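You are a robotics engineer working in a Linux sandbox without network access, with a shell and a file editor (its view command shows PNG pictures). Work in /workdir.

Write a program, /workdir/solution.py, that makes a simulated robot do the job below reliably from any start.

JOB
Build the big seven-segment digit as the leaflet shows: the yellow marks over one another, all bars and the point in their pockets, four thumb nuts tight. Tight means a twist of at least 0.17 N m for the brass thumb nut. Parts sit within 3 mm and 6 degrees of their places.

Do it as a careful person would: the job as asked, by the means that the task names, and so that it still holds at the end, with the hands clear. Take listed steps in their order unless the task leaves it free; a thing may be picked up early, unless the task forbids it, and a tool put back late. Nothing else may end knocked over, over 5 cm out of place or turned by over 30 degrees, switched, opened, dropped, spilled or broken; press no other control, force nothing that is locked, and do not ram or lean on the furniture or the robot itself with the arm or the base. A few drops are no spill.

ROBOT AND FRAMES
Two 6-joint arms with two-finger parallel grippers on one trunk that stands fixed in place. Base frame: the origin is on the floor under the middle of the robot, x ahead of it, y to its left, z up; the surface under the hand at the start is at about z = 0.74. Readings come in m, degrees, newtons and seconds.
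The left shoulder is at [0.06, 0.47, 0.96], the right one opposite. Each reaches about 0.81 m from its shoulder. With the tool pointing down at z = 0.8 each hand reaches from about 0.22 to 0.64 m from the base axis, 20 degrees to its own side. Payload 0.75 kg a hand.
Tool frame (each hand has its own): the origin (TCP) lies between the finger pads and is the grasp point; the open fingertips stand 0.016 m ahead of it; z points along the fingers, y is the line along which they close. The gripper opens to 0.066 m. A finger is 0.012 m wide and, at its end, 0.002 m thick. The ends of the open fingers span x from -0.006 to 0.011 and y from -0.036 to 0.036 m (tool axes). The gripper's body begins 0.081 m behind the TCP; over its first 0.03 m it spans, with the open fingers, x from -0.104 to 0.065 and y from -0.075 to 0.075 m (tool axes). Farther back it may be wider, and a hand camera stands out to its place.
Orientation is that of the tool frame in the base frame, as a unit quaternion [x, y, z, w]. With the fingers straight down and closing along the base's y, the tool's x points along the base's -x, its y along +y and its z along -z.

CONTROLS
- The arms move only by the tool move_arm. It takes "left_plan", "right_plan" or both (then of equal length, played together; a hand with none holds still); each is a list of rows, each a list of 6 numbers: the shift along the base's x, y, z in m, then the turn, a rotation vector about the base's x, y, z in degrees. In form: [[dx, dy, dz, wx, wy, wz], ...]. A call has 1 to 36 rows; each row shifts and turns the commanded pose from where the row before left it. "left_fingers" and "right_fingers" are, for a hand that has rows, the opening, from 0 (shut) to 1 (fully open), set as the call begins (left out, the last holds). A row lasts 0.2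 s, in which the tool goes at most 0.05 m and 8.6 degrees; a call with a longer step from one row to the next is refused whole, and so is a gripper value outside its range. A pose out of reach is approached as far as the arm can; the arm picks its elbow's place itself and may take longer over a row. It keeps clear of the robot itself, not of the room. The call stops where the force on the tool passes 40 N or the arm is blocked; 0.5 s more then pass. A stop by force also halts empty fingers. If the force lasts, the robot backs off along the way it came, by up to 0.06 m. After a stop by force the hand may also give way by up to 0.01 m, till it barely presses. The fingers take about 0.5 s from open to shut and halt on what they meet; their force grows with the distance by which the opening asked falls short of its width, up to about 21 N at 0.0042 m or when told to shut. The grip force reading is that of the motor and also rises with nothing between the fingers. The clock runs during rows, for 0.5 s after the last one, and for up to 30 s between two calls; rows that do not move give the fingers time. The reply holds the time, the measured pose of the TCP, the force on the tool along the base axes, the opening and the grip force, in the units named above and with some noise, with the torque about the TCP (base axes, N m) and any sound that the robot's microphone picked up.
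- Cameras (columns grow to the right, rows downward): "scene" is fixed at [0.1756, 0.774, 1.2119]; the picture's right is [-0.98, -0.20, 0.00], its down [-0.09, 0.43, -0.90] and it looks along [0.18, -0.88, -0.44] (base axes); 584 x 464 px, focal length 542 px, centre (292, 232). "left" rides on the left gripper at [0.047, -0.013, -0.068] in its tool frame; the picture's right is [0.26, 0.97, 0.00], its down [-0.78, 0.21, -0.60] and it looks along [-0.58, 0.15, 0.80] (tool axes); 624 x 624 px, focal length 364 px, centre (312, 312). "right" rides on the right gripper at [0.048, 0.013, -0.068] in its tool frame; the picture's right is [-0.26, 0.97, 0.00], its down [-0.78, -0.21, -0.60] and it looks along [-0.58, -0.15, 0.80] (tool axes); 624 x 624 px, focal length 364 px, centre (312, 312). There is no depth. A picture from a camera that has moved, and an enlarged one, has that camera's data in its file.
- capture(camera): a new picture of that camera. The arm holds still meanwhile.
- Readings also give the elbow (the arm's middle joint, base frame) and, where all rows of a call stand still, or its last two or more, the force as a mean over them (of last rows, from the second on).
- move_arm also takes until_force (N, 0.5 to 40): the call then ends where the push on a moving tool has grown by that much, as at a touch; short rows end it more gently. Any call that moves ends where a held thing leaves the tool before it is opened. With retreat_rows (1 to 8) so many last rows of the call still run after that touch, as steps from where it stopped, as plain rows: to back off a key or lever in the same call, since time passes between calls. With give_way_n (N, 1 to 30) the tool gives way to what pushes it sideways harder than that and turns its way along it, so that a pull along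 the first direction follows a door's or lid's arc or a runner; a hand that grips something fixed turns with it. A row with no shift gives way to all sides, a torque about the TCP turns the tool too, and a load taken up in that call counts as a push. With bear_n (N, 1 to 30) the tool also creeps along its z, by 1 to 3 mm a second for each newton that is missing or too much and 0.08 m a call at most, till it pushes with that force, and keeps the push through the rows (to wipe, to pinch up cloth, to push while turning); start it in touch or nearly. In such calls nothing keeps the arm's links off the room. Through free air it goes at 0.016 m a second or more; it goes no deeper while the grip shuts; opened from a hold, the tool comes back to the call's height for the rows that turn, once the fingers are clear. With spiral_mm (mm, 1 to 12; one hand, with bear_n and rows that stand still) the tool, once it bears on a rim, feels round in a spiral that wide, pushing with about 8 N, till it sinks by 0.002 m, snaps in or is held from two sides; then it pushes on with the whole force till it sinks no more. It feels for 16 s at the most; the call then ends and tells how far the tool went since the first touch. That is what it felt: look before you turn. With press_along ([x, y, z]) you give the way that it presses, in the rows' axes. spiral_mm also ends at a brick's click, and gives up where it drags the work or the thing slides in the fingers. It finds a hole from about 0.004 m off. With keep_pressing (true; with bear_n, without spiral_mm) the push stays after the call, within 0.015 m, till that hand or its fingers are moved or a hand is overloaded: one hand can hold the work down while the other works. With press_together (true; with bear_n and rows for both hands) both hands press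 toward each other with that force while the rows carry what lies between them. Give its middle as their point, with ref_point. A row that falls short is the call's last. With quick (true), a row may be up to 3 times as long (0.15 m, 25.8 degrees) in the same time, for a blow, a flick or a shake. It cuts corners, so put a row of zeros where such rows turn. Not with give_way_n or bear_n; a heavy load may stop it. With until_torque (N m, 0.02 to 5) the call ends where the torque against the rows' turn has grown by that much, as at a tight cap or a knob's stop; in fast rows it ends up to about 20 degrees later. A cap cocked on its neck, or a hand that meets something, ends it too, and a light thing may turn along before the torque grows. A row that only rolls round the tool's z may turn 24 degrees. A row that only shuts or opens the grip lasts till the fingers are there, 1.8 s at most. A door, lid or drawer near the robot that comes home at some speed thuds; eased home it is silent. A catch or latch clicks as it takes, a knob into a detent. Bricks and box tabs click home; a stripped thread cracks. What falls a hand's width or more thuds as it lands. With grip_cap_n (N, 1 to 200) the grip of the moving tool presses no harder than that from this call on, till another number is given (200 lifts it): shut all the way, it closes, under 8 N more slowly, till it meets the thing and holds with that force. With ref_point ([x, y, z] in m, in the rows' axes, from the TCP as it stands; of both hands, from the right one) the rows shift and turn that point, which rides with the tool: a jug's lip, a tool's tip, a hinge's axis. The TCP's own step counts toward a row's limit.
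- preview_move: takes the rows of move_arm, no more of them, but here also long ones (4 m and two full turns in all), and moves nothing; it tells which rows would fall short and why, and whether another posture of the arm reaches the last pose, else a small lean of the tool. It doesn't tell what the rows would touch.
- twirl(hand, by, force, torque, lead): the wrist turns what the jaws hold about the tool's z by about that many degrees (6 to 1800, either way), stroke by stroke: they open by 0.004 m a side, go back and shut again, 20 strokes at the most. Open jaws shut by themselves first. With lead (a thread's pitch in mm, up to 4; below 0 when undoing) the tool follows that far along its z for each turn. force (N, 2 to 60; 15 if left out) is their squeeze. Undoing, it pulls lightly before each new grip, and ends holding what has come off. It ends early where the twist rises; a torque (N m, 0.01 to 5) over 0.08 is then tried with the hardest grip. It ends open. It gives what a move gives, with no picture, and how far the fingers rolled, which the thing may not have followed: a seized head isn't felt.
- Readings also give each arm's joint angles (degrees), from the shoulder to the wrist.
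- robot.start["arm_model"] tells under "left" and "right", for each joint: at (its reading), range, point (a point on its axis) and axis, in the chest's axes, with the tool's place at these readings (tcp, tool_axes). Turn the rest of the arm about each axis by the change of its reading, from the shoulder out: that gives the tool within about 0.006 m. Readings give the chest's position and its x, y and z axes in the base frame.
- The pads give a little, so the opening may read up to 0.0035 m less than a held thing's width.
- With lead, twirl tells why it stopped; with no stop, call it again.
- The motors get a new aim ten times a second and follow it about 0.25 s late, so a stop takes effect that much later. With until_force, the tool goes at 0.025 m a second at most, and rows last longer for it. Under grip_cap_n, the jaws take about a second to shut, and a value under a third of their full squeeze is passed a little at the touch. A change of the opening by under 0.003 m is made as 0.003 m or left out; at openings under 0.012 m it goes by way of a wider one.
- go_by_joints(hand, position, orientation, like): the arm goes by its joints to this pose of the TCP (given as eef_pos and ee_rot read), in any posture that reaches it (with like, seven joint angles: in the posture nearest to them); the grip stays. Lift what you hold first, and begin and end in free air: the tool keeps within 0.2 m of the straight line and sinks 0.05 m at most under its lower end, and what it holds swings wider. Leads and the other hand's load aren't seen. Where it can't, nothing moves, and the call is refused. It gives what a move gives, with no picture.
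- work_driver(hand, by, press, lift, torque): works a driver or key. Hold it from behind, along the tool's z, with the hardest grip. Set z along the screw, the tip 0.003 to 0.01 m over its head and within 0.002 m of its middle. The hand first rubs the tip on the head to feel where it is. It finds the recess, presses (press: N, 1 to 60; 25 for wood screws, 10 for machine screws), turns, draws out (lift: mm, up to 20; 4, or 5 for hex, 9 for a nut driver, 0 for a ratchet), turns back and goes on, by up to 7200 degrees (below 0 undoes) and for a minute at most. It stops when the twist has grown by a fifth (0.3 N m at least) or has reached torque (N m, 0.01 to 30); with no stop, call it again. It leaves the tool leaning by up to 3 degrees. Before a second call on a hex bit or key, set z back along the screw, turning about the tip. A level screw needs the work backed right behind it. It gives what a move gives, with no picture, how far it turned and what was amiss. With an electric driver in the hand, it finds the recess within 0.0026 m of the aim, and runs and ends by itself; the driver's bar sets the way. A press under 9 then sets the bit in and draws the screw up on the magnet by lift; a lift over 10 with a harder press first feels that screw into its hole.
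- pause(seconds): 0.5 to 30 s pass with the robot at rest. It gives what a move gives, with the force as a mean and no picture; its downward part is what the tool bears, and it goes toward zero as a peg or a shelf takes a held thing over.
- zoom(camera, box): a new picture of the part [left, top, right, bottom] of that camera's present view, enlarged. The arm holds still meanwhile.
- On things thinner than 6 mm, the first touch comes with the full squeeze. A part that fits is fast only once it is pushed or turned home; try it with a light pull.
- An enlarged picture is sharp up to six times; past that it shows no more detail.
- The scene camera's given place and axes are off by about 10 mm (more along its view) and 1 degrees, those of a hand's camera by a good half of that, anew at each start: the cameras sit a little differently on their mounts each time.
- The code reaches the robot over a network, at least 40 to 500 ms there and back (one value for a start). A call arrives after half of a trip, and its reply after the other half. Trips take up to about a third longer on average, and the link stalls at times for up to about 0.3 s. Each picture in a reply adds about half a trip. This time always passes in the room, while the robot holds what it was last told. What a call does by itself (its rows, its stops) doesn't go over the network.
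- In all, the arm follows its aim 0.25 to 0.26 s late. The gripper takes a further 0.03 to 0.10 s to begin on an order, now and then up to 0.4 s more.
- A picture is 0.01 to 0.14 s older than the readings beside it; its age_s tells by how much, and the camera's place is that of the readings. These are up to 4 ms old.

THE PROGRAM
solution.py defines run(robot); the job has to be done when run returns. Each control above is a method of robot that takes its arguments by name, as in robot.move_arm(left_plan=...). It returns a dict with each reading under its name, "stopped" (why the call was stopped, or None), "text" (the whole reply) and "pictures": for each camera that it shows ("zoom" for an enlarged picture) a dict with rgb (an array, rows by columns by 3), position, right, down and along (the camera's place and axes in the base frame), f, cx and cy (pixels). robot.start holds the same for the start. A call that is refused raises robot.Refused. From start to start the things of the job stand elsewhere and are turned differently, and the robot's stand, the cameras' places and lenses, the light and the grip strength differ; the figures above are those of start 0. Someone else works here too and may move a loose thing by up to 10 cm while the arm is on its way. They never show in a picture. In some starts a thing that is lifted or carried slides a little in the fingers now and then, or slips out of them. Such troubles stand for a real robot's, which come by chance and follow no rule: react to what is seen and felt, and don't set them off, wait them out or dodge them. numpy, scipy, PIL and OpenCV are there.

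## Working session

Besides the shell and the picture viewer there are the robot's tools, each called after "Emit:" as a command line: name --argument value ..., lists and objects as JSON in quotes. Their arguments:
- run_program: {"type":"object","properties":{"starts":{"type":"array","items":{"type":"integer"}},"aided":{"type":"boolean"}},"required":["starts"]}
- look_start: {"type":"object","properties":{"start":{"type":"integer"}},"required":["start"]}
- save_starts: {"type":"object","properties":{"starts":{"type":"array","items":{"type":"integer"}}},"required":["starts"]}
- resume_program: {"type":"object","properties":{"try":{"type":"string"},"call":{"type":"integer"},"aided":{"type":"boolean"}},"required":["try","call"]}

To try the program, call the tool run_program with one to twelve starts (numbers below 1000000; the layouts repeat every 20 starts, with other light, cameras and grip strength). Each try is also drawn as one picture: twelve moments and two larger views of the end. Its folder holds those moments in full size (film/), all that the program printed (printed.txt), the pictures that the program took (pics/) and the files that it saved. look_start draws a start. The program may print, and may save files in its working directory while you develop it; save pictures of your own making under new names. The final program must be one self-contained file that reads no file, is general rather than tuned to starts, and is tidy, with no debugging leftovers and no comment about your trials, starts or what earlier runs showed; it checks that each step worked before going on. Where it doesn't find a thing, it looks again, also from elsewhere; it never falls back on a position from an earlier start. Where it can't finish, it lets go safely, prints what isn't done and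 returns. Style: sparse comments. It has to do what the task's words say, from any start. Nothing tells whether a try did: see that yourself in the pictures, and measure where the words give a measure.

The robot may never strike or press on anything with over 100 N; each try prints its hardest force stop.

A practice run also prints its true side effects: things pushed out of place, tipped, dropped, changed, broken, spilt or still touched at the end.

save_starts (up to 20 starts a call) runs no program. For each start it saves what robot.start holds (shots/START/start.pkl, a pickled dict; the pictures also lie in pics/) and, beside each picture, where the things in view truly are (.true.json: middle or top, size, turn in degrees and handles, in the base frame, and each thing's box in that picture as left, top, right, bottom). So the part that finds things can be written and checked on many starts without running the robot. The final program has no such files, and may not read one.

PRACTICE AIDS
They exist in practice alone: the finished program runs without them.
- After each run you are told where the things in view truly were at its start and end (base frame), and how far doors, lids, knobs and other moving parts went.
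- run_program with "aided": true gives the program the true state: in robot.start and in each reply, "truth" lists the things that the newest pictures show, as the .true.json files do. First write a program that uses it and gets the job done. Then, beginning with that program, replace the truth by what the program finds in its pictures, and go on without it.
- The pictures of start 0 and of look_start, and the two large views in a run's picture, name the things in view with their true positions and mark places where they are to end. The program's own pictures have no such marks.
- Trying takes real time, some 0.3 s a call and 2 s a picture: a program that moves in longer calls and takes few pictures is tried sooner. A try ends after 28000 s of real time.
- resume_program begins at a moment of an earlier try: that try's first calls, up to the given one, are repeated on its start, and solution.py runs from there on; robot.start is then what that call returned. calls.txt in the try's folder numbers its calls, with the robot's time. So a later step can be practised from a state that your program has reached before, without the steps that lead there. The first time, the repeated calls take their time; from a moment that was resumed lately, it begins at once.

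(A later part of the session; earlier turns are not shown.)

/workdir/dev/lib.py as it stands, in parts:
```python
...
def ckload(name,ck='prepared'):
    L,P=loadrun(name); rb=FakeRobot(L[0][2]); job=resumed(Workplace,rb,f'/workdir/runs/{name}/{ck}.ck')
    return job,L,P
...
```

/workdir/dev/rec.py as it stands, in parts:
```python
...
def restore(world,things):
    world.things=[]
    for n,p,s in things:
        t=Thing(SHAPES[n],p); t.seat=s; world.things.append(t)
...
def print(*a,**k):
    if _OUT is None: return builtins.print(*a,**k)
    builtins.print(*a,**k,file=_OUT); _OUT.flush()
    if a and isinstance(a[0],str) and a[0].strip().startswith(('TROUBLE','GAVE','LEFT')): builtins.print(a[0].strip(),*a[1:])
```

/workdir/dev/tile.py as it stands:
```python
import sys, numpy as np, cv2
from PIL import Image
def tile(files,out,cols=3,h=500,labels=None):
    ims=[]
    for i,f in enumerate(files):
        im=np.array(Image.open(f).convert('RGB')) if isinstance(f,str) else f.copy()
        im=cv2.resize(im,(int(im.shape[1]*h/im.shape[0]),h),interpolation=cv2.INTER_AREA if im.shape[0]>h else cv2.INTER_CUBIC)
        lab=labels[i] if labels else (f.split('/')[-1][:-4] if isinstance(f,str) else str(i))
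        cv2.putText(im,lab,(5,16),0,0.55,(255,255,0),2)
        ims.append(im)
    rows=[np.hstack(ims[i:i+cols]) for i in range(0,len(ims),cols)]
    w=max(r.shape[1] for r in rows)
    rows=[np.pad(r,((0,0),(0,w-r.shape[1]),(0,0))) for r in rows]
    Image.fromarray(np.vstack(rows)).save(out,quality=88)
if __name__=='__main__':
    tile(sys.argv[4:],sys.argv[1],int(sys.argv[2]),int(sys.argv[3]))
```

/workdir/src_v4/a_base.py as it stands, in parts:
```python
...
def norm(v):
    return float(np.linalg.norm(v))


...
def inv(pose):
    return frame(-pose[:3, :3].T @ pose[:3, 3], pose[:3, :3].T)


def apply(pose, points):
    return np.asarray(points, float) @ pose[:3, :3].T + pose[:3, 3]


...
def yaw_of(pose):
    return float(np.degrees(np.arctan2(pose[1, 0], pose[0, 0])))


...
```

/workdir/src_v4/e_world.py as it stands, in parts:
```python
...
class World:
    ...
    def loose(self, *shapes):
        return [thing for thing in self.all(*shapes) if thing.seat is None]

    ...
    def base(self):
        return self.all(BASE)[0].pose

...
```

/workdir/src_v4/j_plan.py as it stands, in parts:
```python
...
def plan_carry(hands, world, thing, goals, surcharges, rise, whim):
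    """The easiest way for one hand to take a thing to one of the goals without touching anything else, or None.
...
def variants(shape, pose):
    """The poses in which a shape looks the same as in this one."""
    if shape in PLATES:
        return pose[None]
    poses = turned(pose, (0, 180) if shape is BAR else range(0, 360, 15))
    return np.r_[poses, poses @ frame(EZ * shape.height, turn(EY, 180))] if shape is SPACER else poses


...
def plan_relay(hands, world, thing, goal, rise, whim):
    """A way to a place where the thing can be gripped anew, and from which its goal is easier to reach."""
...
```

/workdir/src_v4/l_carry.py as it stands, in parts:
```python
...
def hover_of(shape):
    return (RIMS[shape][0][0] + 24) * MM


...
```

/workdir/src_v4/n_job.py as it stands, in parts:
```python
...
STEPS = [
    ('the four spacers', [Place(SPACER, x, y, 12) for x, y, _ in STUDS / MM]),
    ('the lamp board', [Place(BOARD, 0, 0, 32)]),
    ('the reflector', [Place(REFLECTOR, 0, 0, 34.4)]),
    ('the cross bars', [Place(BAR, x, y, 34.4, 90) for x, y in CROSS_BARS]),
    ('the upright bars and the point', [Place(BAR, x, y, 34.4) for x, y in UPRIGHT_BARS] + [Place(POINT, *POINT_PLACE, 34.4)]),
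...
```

View /workdir/view/a.jpg

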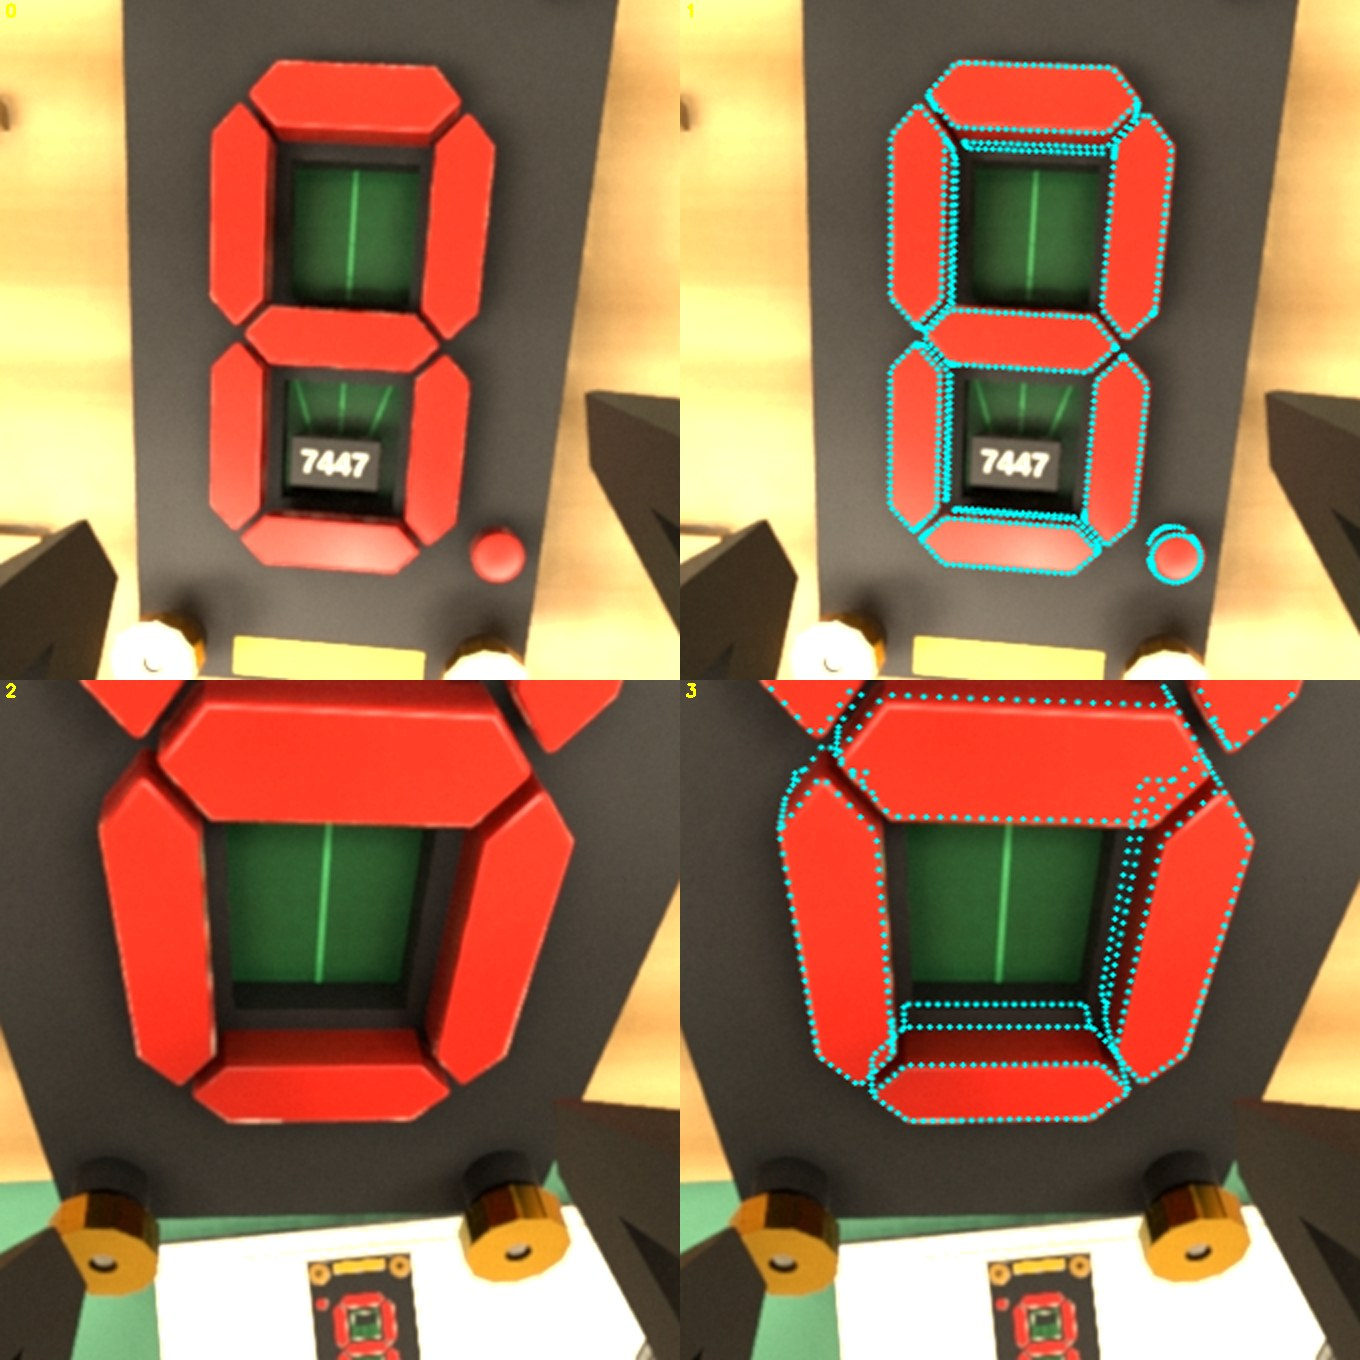

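```bash
cd /workdir/runs; for x in 511:602 518:647 517:575 509:184 503:1268 514:108; do n=${x%:*}; c=${x#*:}; echo == $n; grep -B5 -A3 "TROUBLE.* c$c" 037_start$n/out.txt | cut -c1-480 | grep -v "^$" | grep -v "^   [0-9]"; done
```

```text
== 511
bar [28.0, 28.0] c430 left final 21.9 tilt 0 30,30 pick s0.94 [-0.3 0.3 -1.1 0.5 -0.3 -0.5] err [0.8 -0.5 -0.3 -0.0 -0.1 0.1] w13.0/24
  grip s0.78 n48 [-2.7 0.1 -1.6 2.1 -0.8 1.8] base s0.93 n136 [-0.2 0.6 0.1 0.1 -0.0 -0.0] [-1.8 -1.1,0.7][-1.9 -0.9,0.6][-1.5 -0.7,0.1][-1.3 -1.0,1.2][-0.3 -1.8,2.2][-1.3 -0.8,0.1][-1.5 -1.0,1.4][-0.7 -1.1,-0.1]
  again  grip s0.83 n50 [0.0 0.0 0.0 0.3 0.5 -0.5] base s0.95 n140 [-0.6 -0.5 0.2 0.0 -0.0 -0.0] [0.5 -1.7,0.3][-1.7 -0.9,-0.4][-1.8 -1.2,0.7][-1.2 -1.4,-0.3][-1.7 -0.7,0.5][-0.9 -1.2,0.8][-1.1 -1.4,-0.6][-1.8 -1.1,1.6]
  again  grip s0.84 n50 [-0.1 0.1 0.1 -0.3 -0.1 -0.3] base s0.93 n139 [0.0 0.5 -0.0 0.0 0.0 0.1] [-0.5 -1.7,2.1][-2.0 -2.0,0.8][-0.5 -2.2,1.3][-1.9 -1.2,1.7][-0.2 -1.9,1.4][-0.7 -0.9,1.7][-1.9 -1.9,1.6][-0.6 -2.0,1.7]
  again
TROUBLE the bar does not go down c602 
  grip s0.88 n53 [-0.3 0.3 0.2 -0.2 -0.2 -1.4] in [-0.1 0.5 -1.1 -0.0 -0.0 -0.4]  grip s0.82 n49 [0.5 -0.0 -0.8 -0.8 0.9 -0.0] off [-0.0 -0.3 -1.6 -0.9 0.7 -0.9] base s0.85 n376 [-0.1 -0.3 -0.2 0.1 -0.1 -0.0] 
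bar [28.0, 28.0] c621 left final 0.6 tilt 0 8,8 pick s0.96 [0.0 -0.8 0.2 -0.9 0.3 -0.3] err [0.2 0.6 0.9 0.3 -0.4 -0.2] w13.0/24
  grip s0.84 n36 [-0.6 0.7 0.0 -0.6 -0.3 -0.1] base s0.91 n102 [0.3 -0.2 0.2 -0.0 -0.1 0.1] |in [0.5 -0.1 -0.5 0.0 -0.5 -0.3]  grip s0.82 n34 [0.0 0.3 0.0 -0.5 -0.1 0.3] off [0.5 0.1 -0.5 0.4 -0.6 0.0] sits s0.74 n50 [-1.0 1.6 -1.9 4.1 1.9 -0.1] 
== 518
bar [28.0, 28.0] c549 left final 17.4 tilt 0 30,30 pick s0.95 [-0.1 -0.2 -0.7 0.4 -0.2 -0.5] err [1.6 -1.1 2.6 -0.5 -0.3 -1.2] w13.0/25
  grip s0.80 n50 [-1.3 -0.1 -1.9 -0.7 0.6 1.0] base s0.95 n147 [0.4 0.4 -0.6 -0.0 -0.1 -0.0] |~~~~in [-0.0 0.7 -6.1 -0.4 -0.2 -0.4]  grip s0.83 n42 [-0.1 0.2 -0.2 -0.2 -0.3 -1.0] off [0.1 0.5 -6.4 -0.1 0.2 -1.4] 
  again  grip s0.85 n53 [0.2 -0.3 0.0 0.2 0.3 0.9] base s0.96 n143 [-0.2 -0.4 0.0 0.0 -0.0 0.3] |~~~~in [-0.2 -0.1 -6.3 -0.7 -0.0 -0.6]  grip s0.80 n42 [-0.0 0.1 -0.2 -0.1 -0.2 -0.7] off [-0.1 -0.3 -6.5 -0.5 0.2 -1.2] 
  again  grip s0.83 n52 [0.0 -0.3 0.3 0.4 0.3 1.1] base s0.94 n142 [-0.1 0.3 0.1 -0.0 0.0 -0.1] [-0.1 -1.7,1.3]|~~~~in [-0.1 0.1 -6.4 -0.3 0.1 -0.1]  grip s0.81 n44 [-0.0 0.2 -0.2 -0.2 -0.3 -1.1] off [0.0 -0.2 -6.6 0.1 0.4 -1.2] 
  again
TROUBLE the bar does not go down c647 
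  grip s0.86 n53 [-0.9 -0.0 1.3 -0.0 -0.8 0.6] in [-0.0 0.5 -1.9 0.3 0.0 -0.3]  grip s0.87 n53 [-0.4 0.1 0.3 -0.1 -0.4 0.3] off [0.4 0.8 -1.9 0.7 -0.2 -0.0] base s0.85 n352 [-0.1 -0.2 -0.4 0.0 -0.1 0.0] 
bar [28.0, 28.0] c671 left final 0.6 tilt 0 7,8 pick s0.94 [0.1 -0.3 -0.0 -0.2 0.2 0.2] err [-0.3 0.1 0.8 -0.1 -0.4 -0.5] w13.0/25
  grip s0.93 n51 [-0.4 -0.1 0.3 0.1 -0.4 -0.3] base s0.90 n137 [0.2 0.2 -0.0 -0.0 -0.1 0.1] |in [-0.1 0.8 -0.3 0.1 0.3 0.1]  grip s0.80 n45 [0.3 0.1 -0.6 -0.4 -0.3 0.3] off [-0.3 0.9 -0.9 0.5 -0.0 0.4] sits s0.74 n52 [1.7 -1.7 1.9 -2.1 -1.5 -0.8] 
== 517
bar [28.0, 28.0] c511 right final 2.5 tilt 0 30,30 pick s1.00 [-0.2 0.2 0.4 0.2 -0.5 0.1] err [-0.7 -0.3 0.9 0.1 0.4 0.4] w12.9/27
  grip s0.85 n44 [0.6 0.9 -0.5 0.4 0.8 -1.5] base s0.85 n171 [-0.0 -0.1 0.2 -0.1 -0.0 0.0] |in [-0.2 0.7 -0.3 -0.5 0.2 -0.2]  grip s0.75 n39 [0.2 0.3 -0.3 -1.0 0.6 -0.2] off [-0.2 1.0 -0.6 0.5 0.8 0.2] sits s0.79 n56 [0.1 -0.7 2.3 -1.7 0.8 -0.2] 
bar [28.0, -28.0] c542 right final 0.7 tilt 0 15,15 pick s0.98 [-1.2 -0.1 -1.2 -0.4 1.6 0.0] err [-1.3 -0.1 -0.4 0.1 0.1 -0.2] w12.9/27
  grip s0.78 n39 [0.8 0.3 2.0 0.7 2.6 -0.5] base s0.83 n142 [-0.4 -0.1 0.1 -0.0 0.0 -0.0] |in [0.0 0.4 -0.3 -0.5 0.8 -0.0]  grip s0.86 n41 [-0.4 -0.1 0.1 0.1 -0.4 0.0] off [0.3 0.4 -0.2 -0.6 0.3 -0.0] sits s0.79 n55 [2.1 0.1 4.6 1.1 -2.9 -0.5] base s0.85 n280 [0.1 -0.2 0.2 0.0 -0.0 0.0] sits s0.80 n56 [1.5 0.3 3.8 1.4 -2.5 -0.2] base s0.91 n147 [0.2 0.3 -0.3 0.0 0.0 0.1] sits s0.78 n59 [-1.7 0.7 3.5 -0.2 1.4 0.1] 
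TROUBLE the bar does not sit in its place c575 
base s0.79 n309 [0.1 -0.1 -0.3 0.0 0.1 -0.0] base s0.78 n174 [-0.4 -0.2 0.1 0.1 -0.0 0.1] sits s0.81 n61 [0.1 0.1 1.3 -0.4 0.2 -0.1] 
bar [-28.0, 28.0] c581 right final 2.3 tilt 0 15,15 pick s0.95 [0.1 0.6 -0.1 0.5 -0.8 -0.1] err [0.2 -0.2 -0.8 0.4 -0.3 -0.4] w12.9/27
  grip s0.73 n47 [0.1 0.0 -0.2 0.9 0.1 -0.2] base s1.00 n119 [0.5 0.5 -0.4 -0.0 -0.0 -0.1] |in [-0.2 0.2 -0.9 -0.4 -0.0 0.0]  grip s0.81 n43 [0.8 -0.4 -0.0 1.8 1.5 -1.8] off [0.6 0.6 -0.7 1.8 -1.4 -1.3] sits s0.71 n57 [-0.6 0.4 2.9 -0.9 0.7 0.3] 
== 509
  grip s0.95 n69 [0.9 -0.0 -0.6 -0.6 -0.0 -0.0] in [0.6 -0.5 -1.1 -0.4 -0.6 -0.1]  grip s0.96 n69 [-0.0 -0.0 0.0 0.1 -0.0 -0.0] off [0.5 -0.5 -1.1 -0.3 -0.5 -0.1] 
spacer [92.0, -48.0] c129 right final 1.0 tilt 0 22,22 pick s0.99 [-0.2 0.5 -0.1 0.3 -0.3 0.1] err [0.8 1.1 1.8 0.5 -0.4 -0.0] w13.9/26
  grip s0.87 n56 [0.2 0.1 0.3 0.3 0.2 -0.1] base s0.87 n99 [-0.3 -0.7 0.6 0.2 -0.0 -0.0] ||in [0.6 0.3 -0.7 0.4 -0.4 -0.4]sits s0.79 n57 [-0.4 0.3 1.8 0.1 -0.3 -0.0] 
spacer [-92.0, 48.0] c174 left final 0.0 tilt 0 0,0 pick s0.93 [-0.3 0.2 0.3 -0.0 -0.0 0.1] err [0.4 0.6 -0.2 -0.1 -0.1 0.1] w0.0/21
TROUBLE the spacer was missed c184 
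base s0.87 n255 [0.0 -0.0 -0.2 -0.0 -0.0 0.0] base s0.90 n147 [0.3 -0.7 0.5 -0.1 0.1 -0.1] sits s0.17 n12 [1.1 -0.7 -0.9 -1.9 4.4 0.0] 
TROUBLE the spacer is not where it was c198 
base s0.89 n262 [0.0 -0.0 -0.2 0.0 -0.0 0.0] base s0.91 n150 [0.2 -0.7 0.4 -0.0 0.1 -0.1] sits s0.14 n10 [2.9 0.6 0.1 -1.2 3.0 -0.0] 
== 503
nut s0.85 [0.3 0.5 0.5] z55.9 base s0.83 n90 [0.6 -0.2 -0.0 -0.0 -0.0 0.0] 
TROUBLE the nut is not where it was c1268 
base s0.94 n233 [0.0 0.0 0.0 -0.0 0.0 0.0] base s0.92 n132 [-0.0 0.0 0.0 -0.0 -0.0 0.0] sits s0.32 n29 [0.3 1.1 -5.7 -1.4 -0.0 6.3] 
nut [-92.0, -48.0] c1281 left final 2.8 tilt 42 4,38 pick s0.91 [-0.1 -0.3 0.4 -0.5 0.4 0.4] err [0.9 -0.4 0.9 0.0 -0.8 0.9] w23.8/33
  grip s0.93 n94 [0.4 -0.3 -0.4 0.3 0.2 -0.3] base s0.73 n40 [-0.2 -0.1 0.3 0.0 0.1 -0.0] |in [0.1 -0.4 -1.0 -1.1 0.3 0.0]  grip s0.87 n87 [-0.2 -0.0 -0.0 0.1 -2.4 -0.2] off [0.1 -0.3 -1.2 1.4 0.4 -0.1] sits s0.96 n105 [0.0 0.3 0.0 0.1 0.2 0.1] 
== 514
calibration right 18 1.4 3.9
checkpoint step0 call 55
spacer [92.0, 48.0] c59 left final 3.0 tilt 0 38,37 pick s0.87 [-0.8 -0.5 -0.0 0.2 -0.2 0.0] err [-0.5 -0.3 0.8 -0.1 0.3 0.6] w13.1/26
  grip s0.80 n49 [0.0 -0.0 -0.6 0.1 0.2 -0.1] base s0.92 n102 [-0.5 0.2 0.0 -0.0 0.1 -0.0] ||in [0.1 0.1 -0.8 0.5 -0.0 -0.3]sits s0.78 n59 [-0.6 -0.1 0.9 -0.3 -0.6 -0.0] 
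TROUBLE the spacer is not where it was c108 
base s0.89 n241 [0.0 -0.0 -0.4 -0.1 0.0 0.0] base s0.85 n68 [0.1 0.7 0.6 -0.1 -0.1 -0.2] sits s0.23 n14 [1.4 1.1 2.2 3.0 0.4 -0.1] 
spacer [92.0, -48.0] c122 left relay 5.4 tilt 0 0,0 pick s0.85 [-0.1 -0.5 0.6 0.3 0.1 -0.0] err [0.1 -0.0 0.1 0.1 -0.4 0.0] w13.9/26
  grip s0.91 n61 [0.3 -0.4 -0.9 0.5 0.3 0.1] in [0.9 0.5 -1.0 -0.2 0.1 0.3]  grip s0.87 n58 [0.0 -0.0 -0.2 0.1 -0.2 0.1] off [0.8 0.5 -1.1 -0.4 0.1 0.3] 
```

```bash
cd /workdir/dev; grep -h -o -E "^(spacer|bar|point|nut|lamp board|reflector) \[.*\] c[0-9]+ \w+ \w+ [0-9.]+ tilt [0-9]+ [0-9,]+" ../runs/03[37]_*/out.txt | awk '{c=$(NF-3); if (c+0>7) print}' | head -40; cat > t_pl.py <<'E'
from lib import *
n,i,sh,px,py=sys.argv[1],int(sys.argv[2]),sys.argv[3],float(sys.argv[4]),float(sys.argv[5])
job,L,P=ckload(n,'step3'); job.__class__=Builder; job.setbacks=0
j=i
while 'things' not in L[j][2]: j-=1
restore(job.world,L[j][2]['things']); W=job.world
place=[p for _,ps in STEPS for p in ps if p.shape.name==sh and norm(p.seat[:2,3]*1e3-(px,py))<1][0]
for t in W.loose(place.shape):
    t0=time.time(); goal=W.base@place.seat; goals=variants(t.shape,goal); rise=hover_of(t.shape)+.008
    d=plan_carry(job.hands,W,t,goals,np.zeros(len(goals)),rise,0); r=plan_relay(job.hands,W,t,goal,rise,0)
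    print((apply(inv(W.base),t.middle)*1e3).round(),round(yaw_of(t.pose)),d and (d.hand.side,round(d.cost,1)),r and (r.hand.side,round(r.cost,1),(apply(inv(W.base),r.goal[:3,3])*1e3).round(),round(yaw_of(r.goal))),round(time.time()-t0,1))
E
python3 t_pl.py 037_start511 430 bar 28 28; python3 t_pl.py 037_start518 549 bar 28 28
```

```text
spacer [92.0, -48.0] c122 left relay 8.0 tilt 0 8,8
spacer [92.0, 48.0] c61 left relay 10.7 tilt 0 22,22
lamp board [0.0, 0.0] c351 left relay 7.8 tilt 0 7,8
bar [56.0, 0.0] c463 right final 7.2 tilt 0 45,45
nut [92.0, 48.0] c728 left relay 7.4 tilt 0 15,15
spacer [92.0, -48.0] c104 left relay 8.0 tilt 0 8,8
bar [28.0, 28.0] c402 right relay 27.1 tilt 0 0,0
bar [28.0, 28.0] c430 left final 21.9 tilt 0 30,30
bar [28.0, 28.0] c523 right relay 25.2 tilt 0 0,0
bar [28.0, 28.0] c549 left final 17.4 tilt 0 30,30
[ -92. -338.   10.] 90 None ('right', np.float64(92.6), array([ -40., -292.,   -1.]), 60) 0.7
[  13. -339.   10.] 90 None ('right', np.float64(92.5), array([  -0., -292.,   -1.]), 90) 0.7
[ -46. -353.   10.] 2 None ('right', np.float64(92.6), array([ -40., -292.,   -1.]), 0) 0.6
[  -0. -132.   10.] 120 ('left', np.float64(24.5)) ('right', np.float64(26.9), array([  -0., -132.,   -1.]), 120) 0.8
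[ -95. -366.   10.] 152 None ('right', np.float64(92.6), array([ -40., -252.,   -1.]), -30) 0.7
[ -38. -340.   10.] 90 None ('right', np.float64(92.5), array([ -40., -292.,   -1.]), -30) 0.7
[  14. -340.   11.] 91 None ('right', np.float64(92.6), array([  -0., -292.,   -1.]), 90) 0.6
[  -0. -133.   11.] 120 ('left', np.float64(20.2)) ('right', np.float64(25.1), array([  -0., -132.,   -1.]), 120) 0.8
```

```bash
cd /workdir && wc -l src/*.py && cat dev/mk.sh
```

```text
   100 src/a_base.py
   192 src/b_arm.py
   169 src/c_shapes.py
    35 src/d_outline.py
    88 src/e_world.py
   166 src/f_vision.py
    80 src/g_plates.py
   166 src/h_parts.py
   168 src/i_hand.py
   221 src/j_plan.py
   180 src/k_sight.py
   156 src/l_carry.py
   113 src/m_nuts.py
   222 src/n_job.py
    12 src/z_run.py
  2068 total
#!/bin/bash
cat $(ls src/*.py | grep -v z_run) dev/rec.py "$@" > solution.py
cat >> solution.py <<'F'
def run(robot):
    robot=Rec(robot)
    try: main(robot)
    finally: robot.save()
F
python3 -c "compile(open('solution.py').read(),'s','exec')"
```

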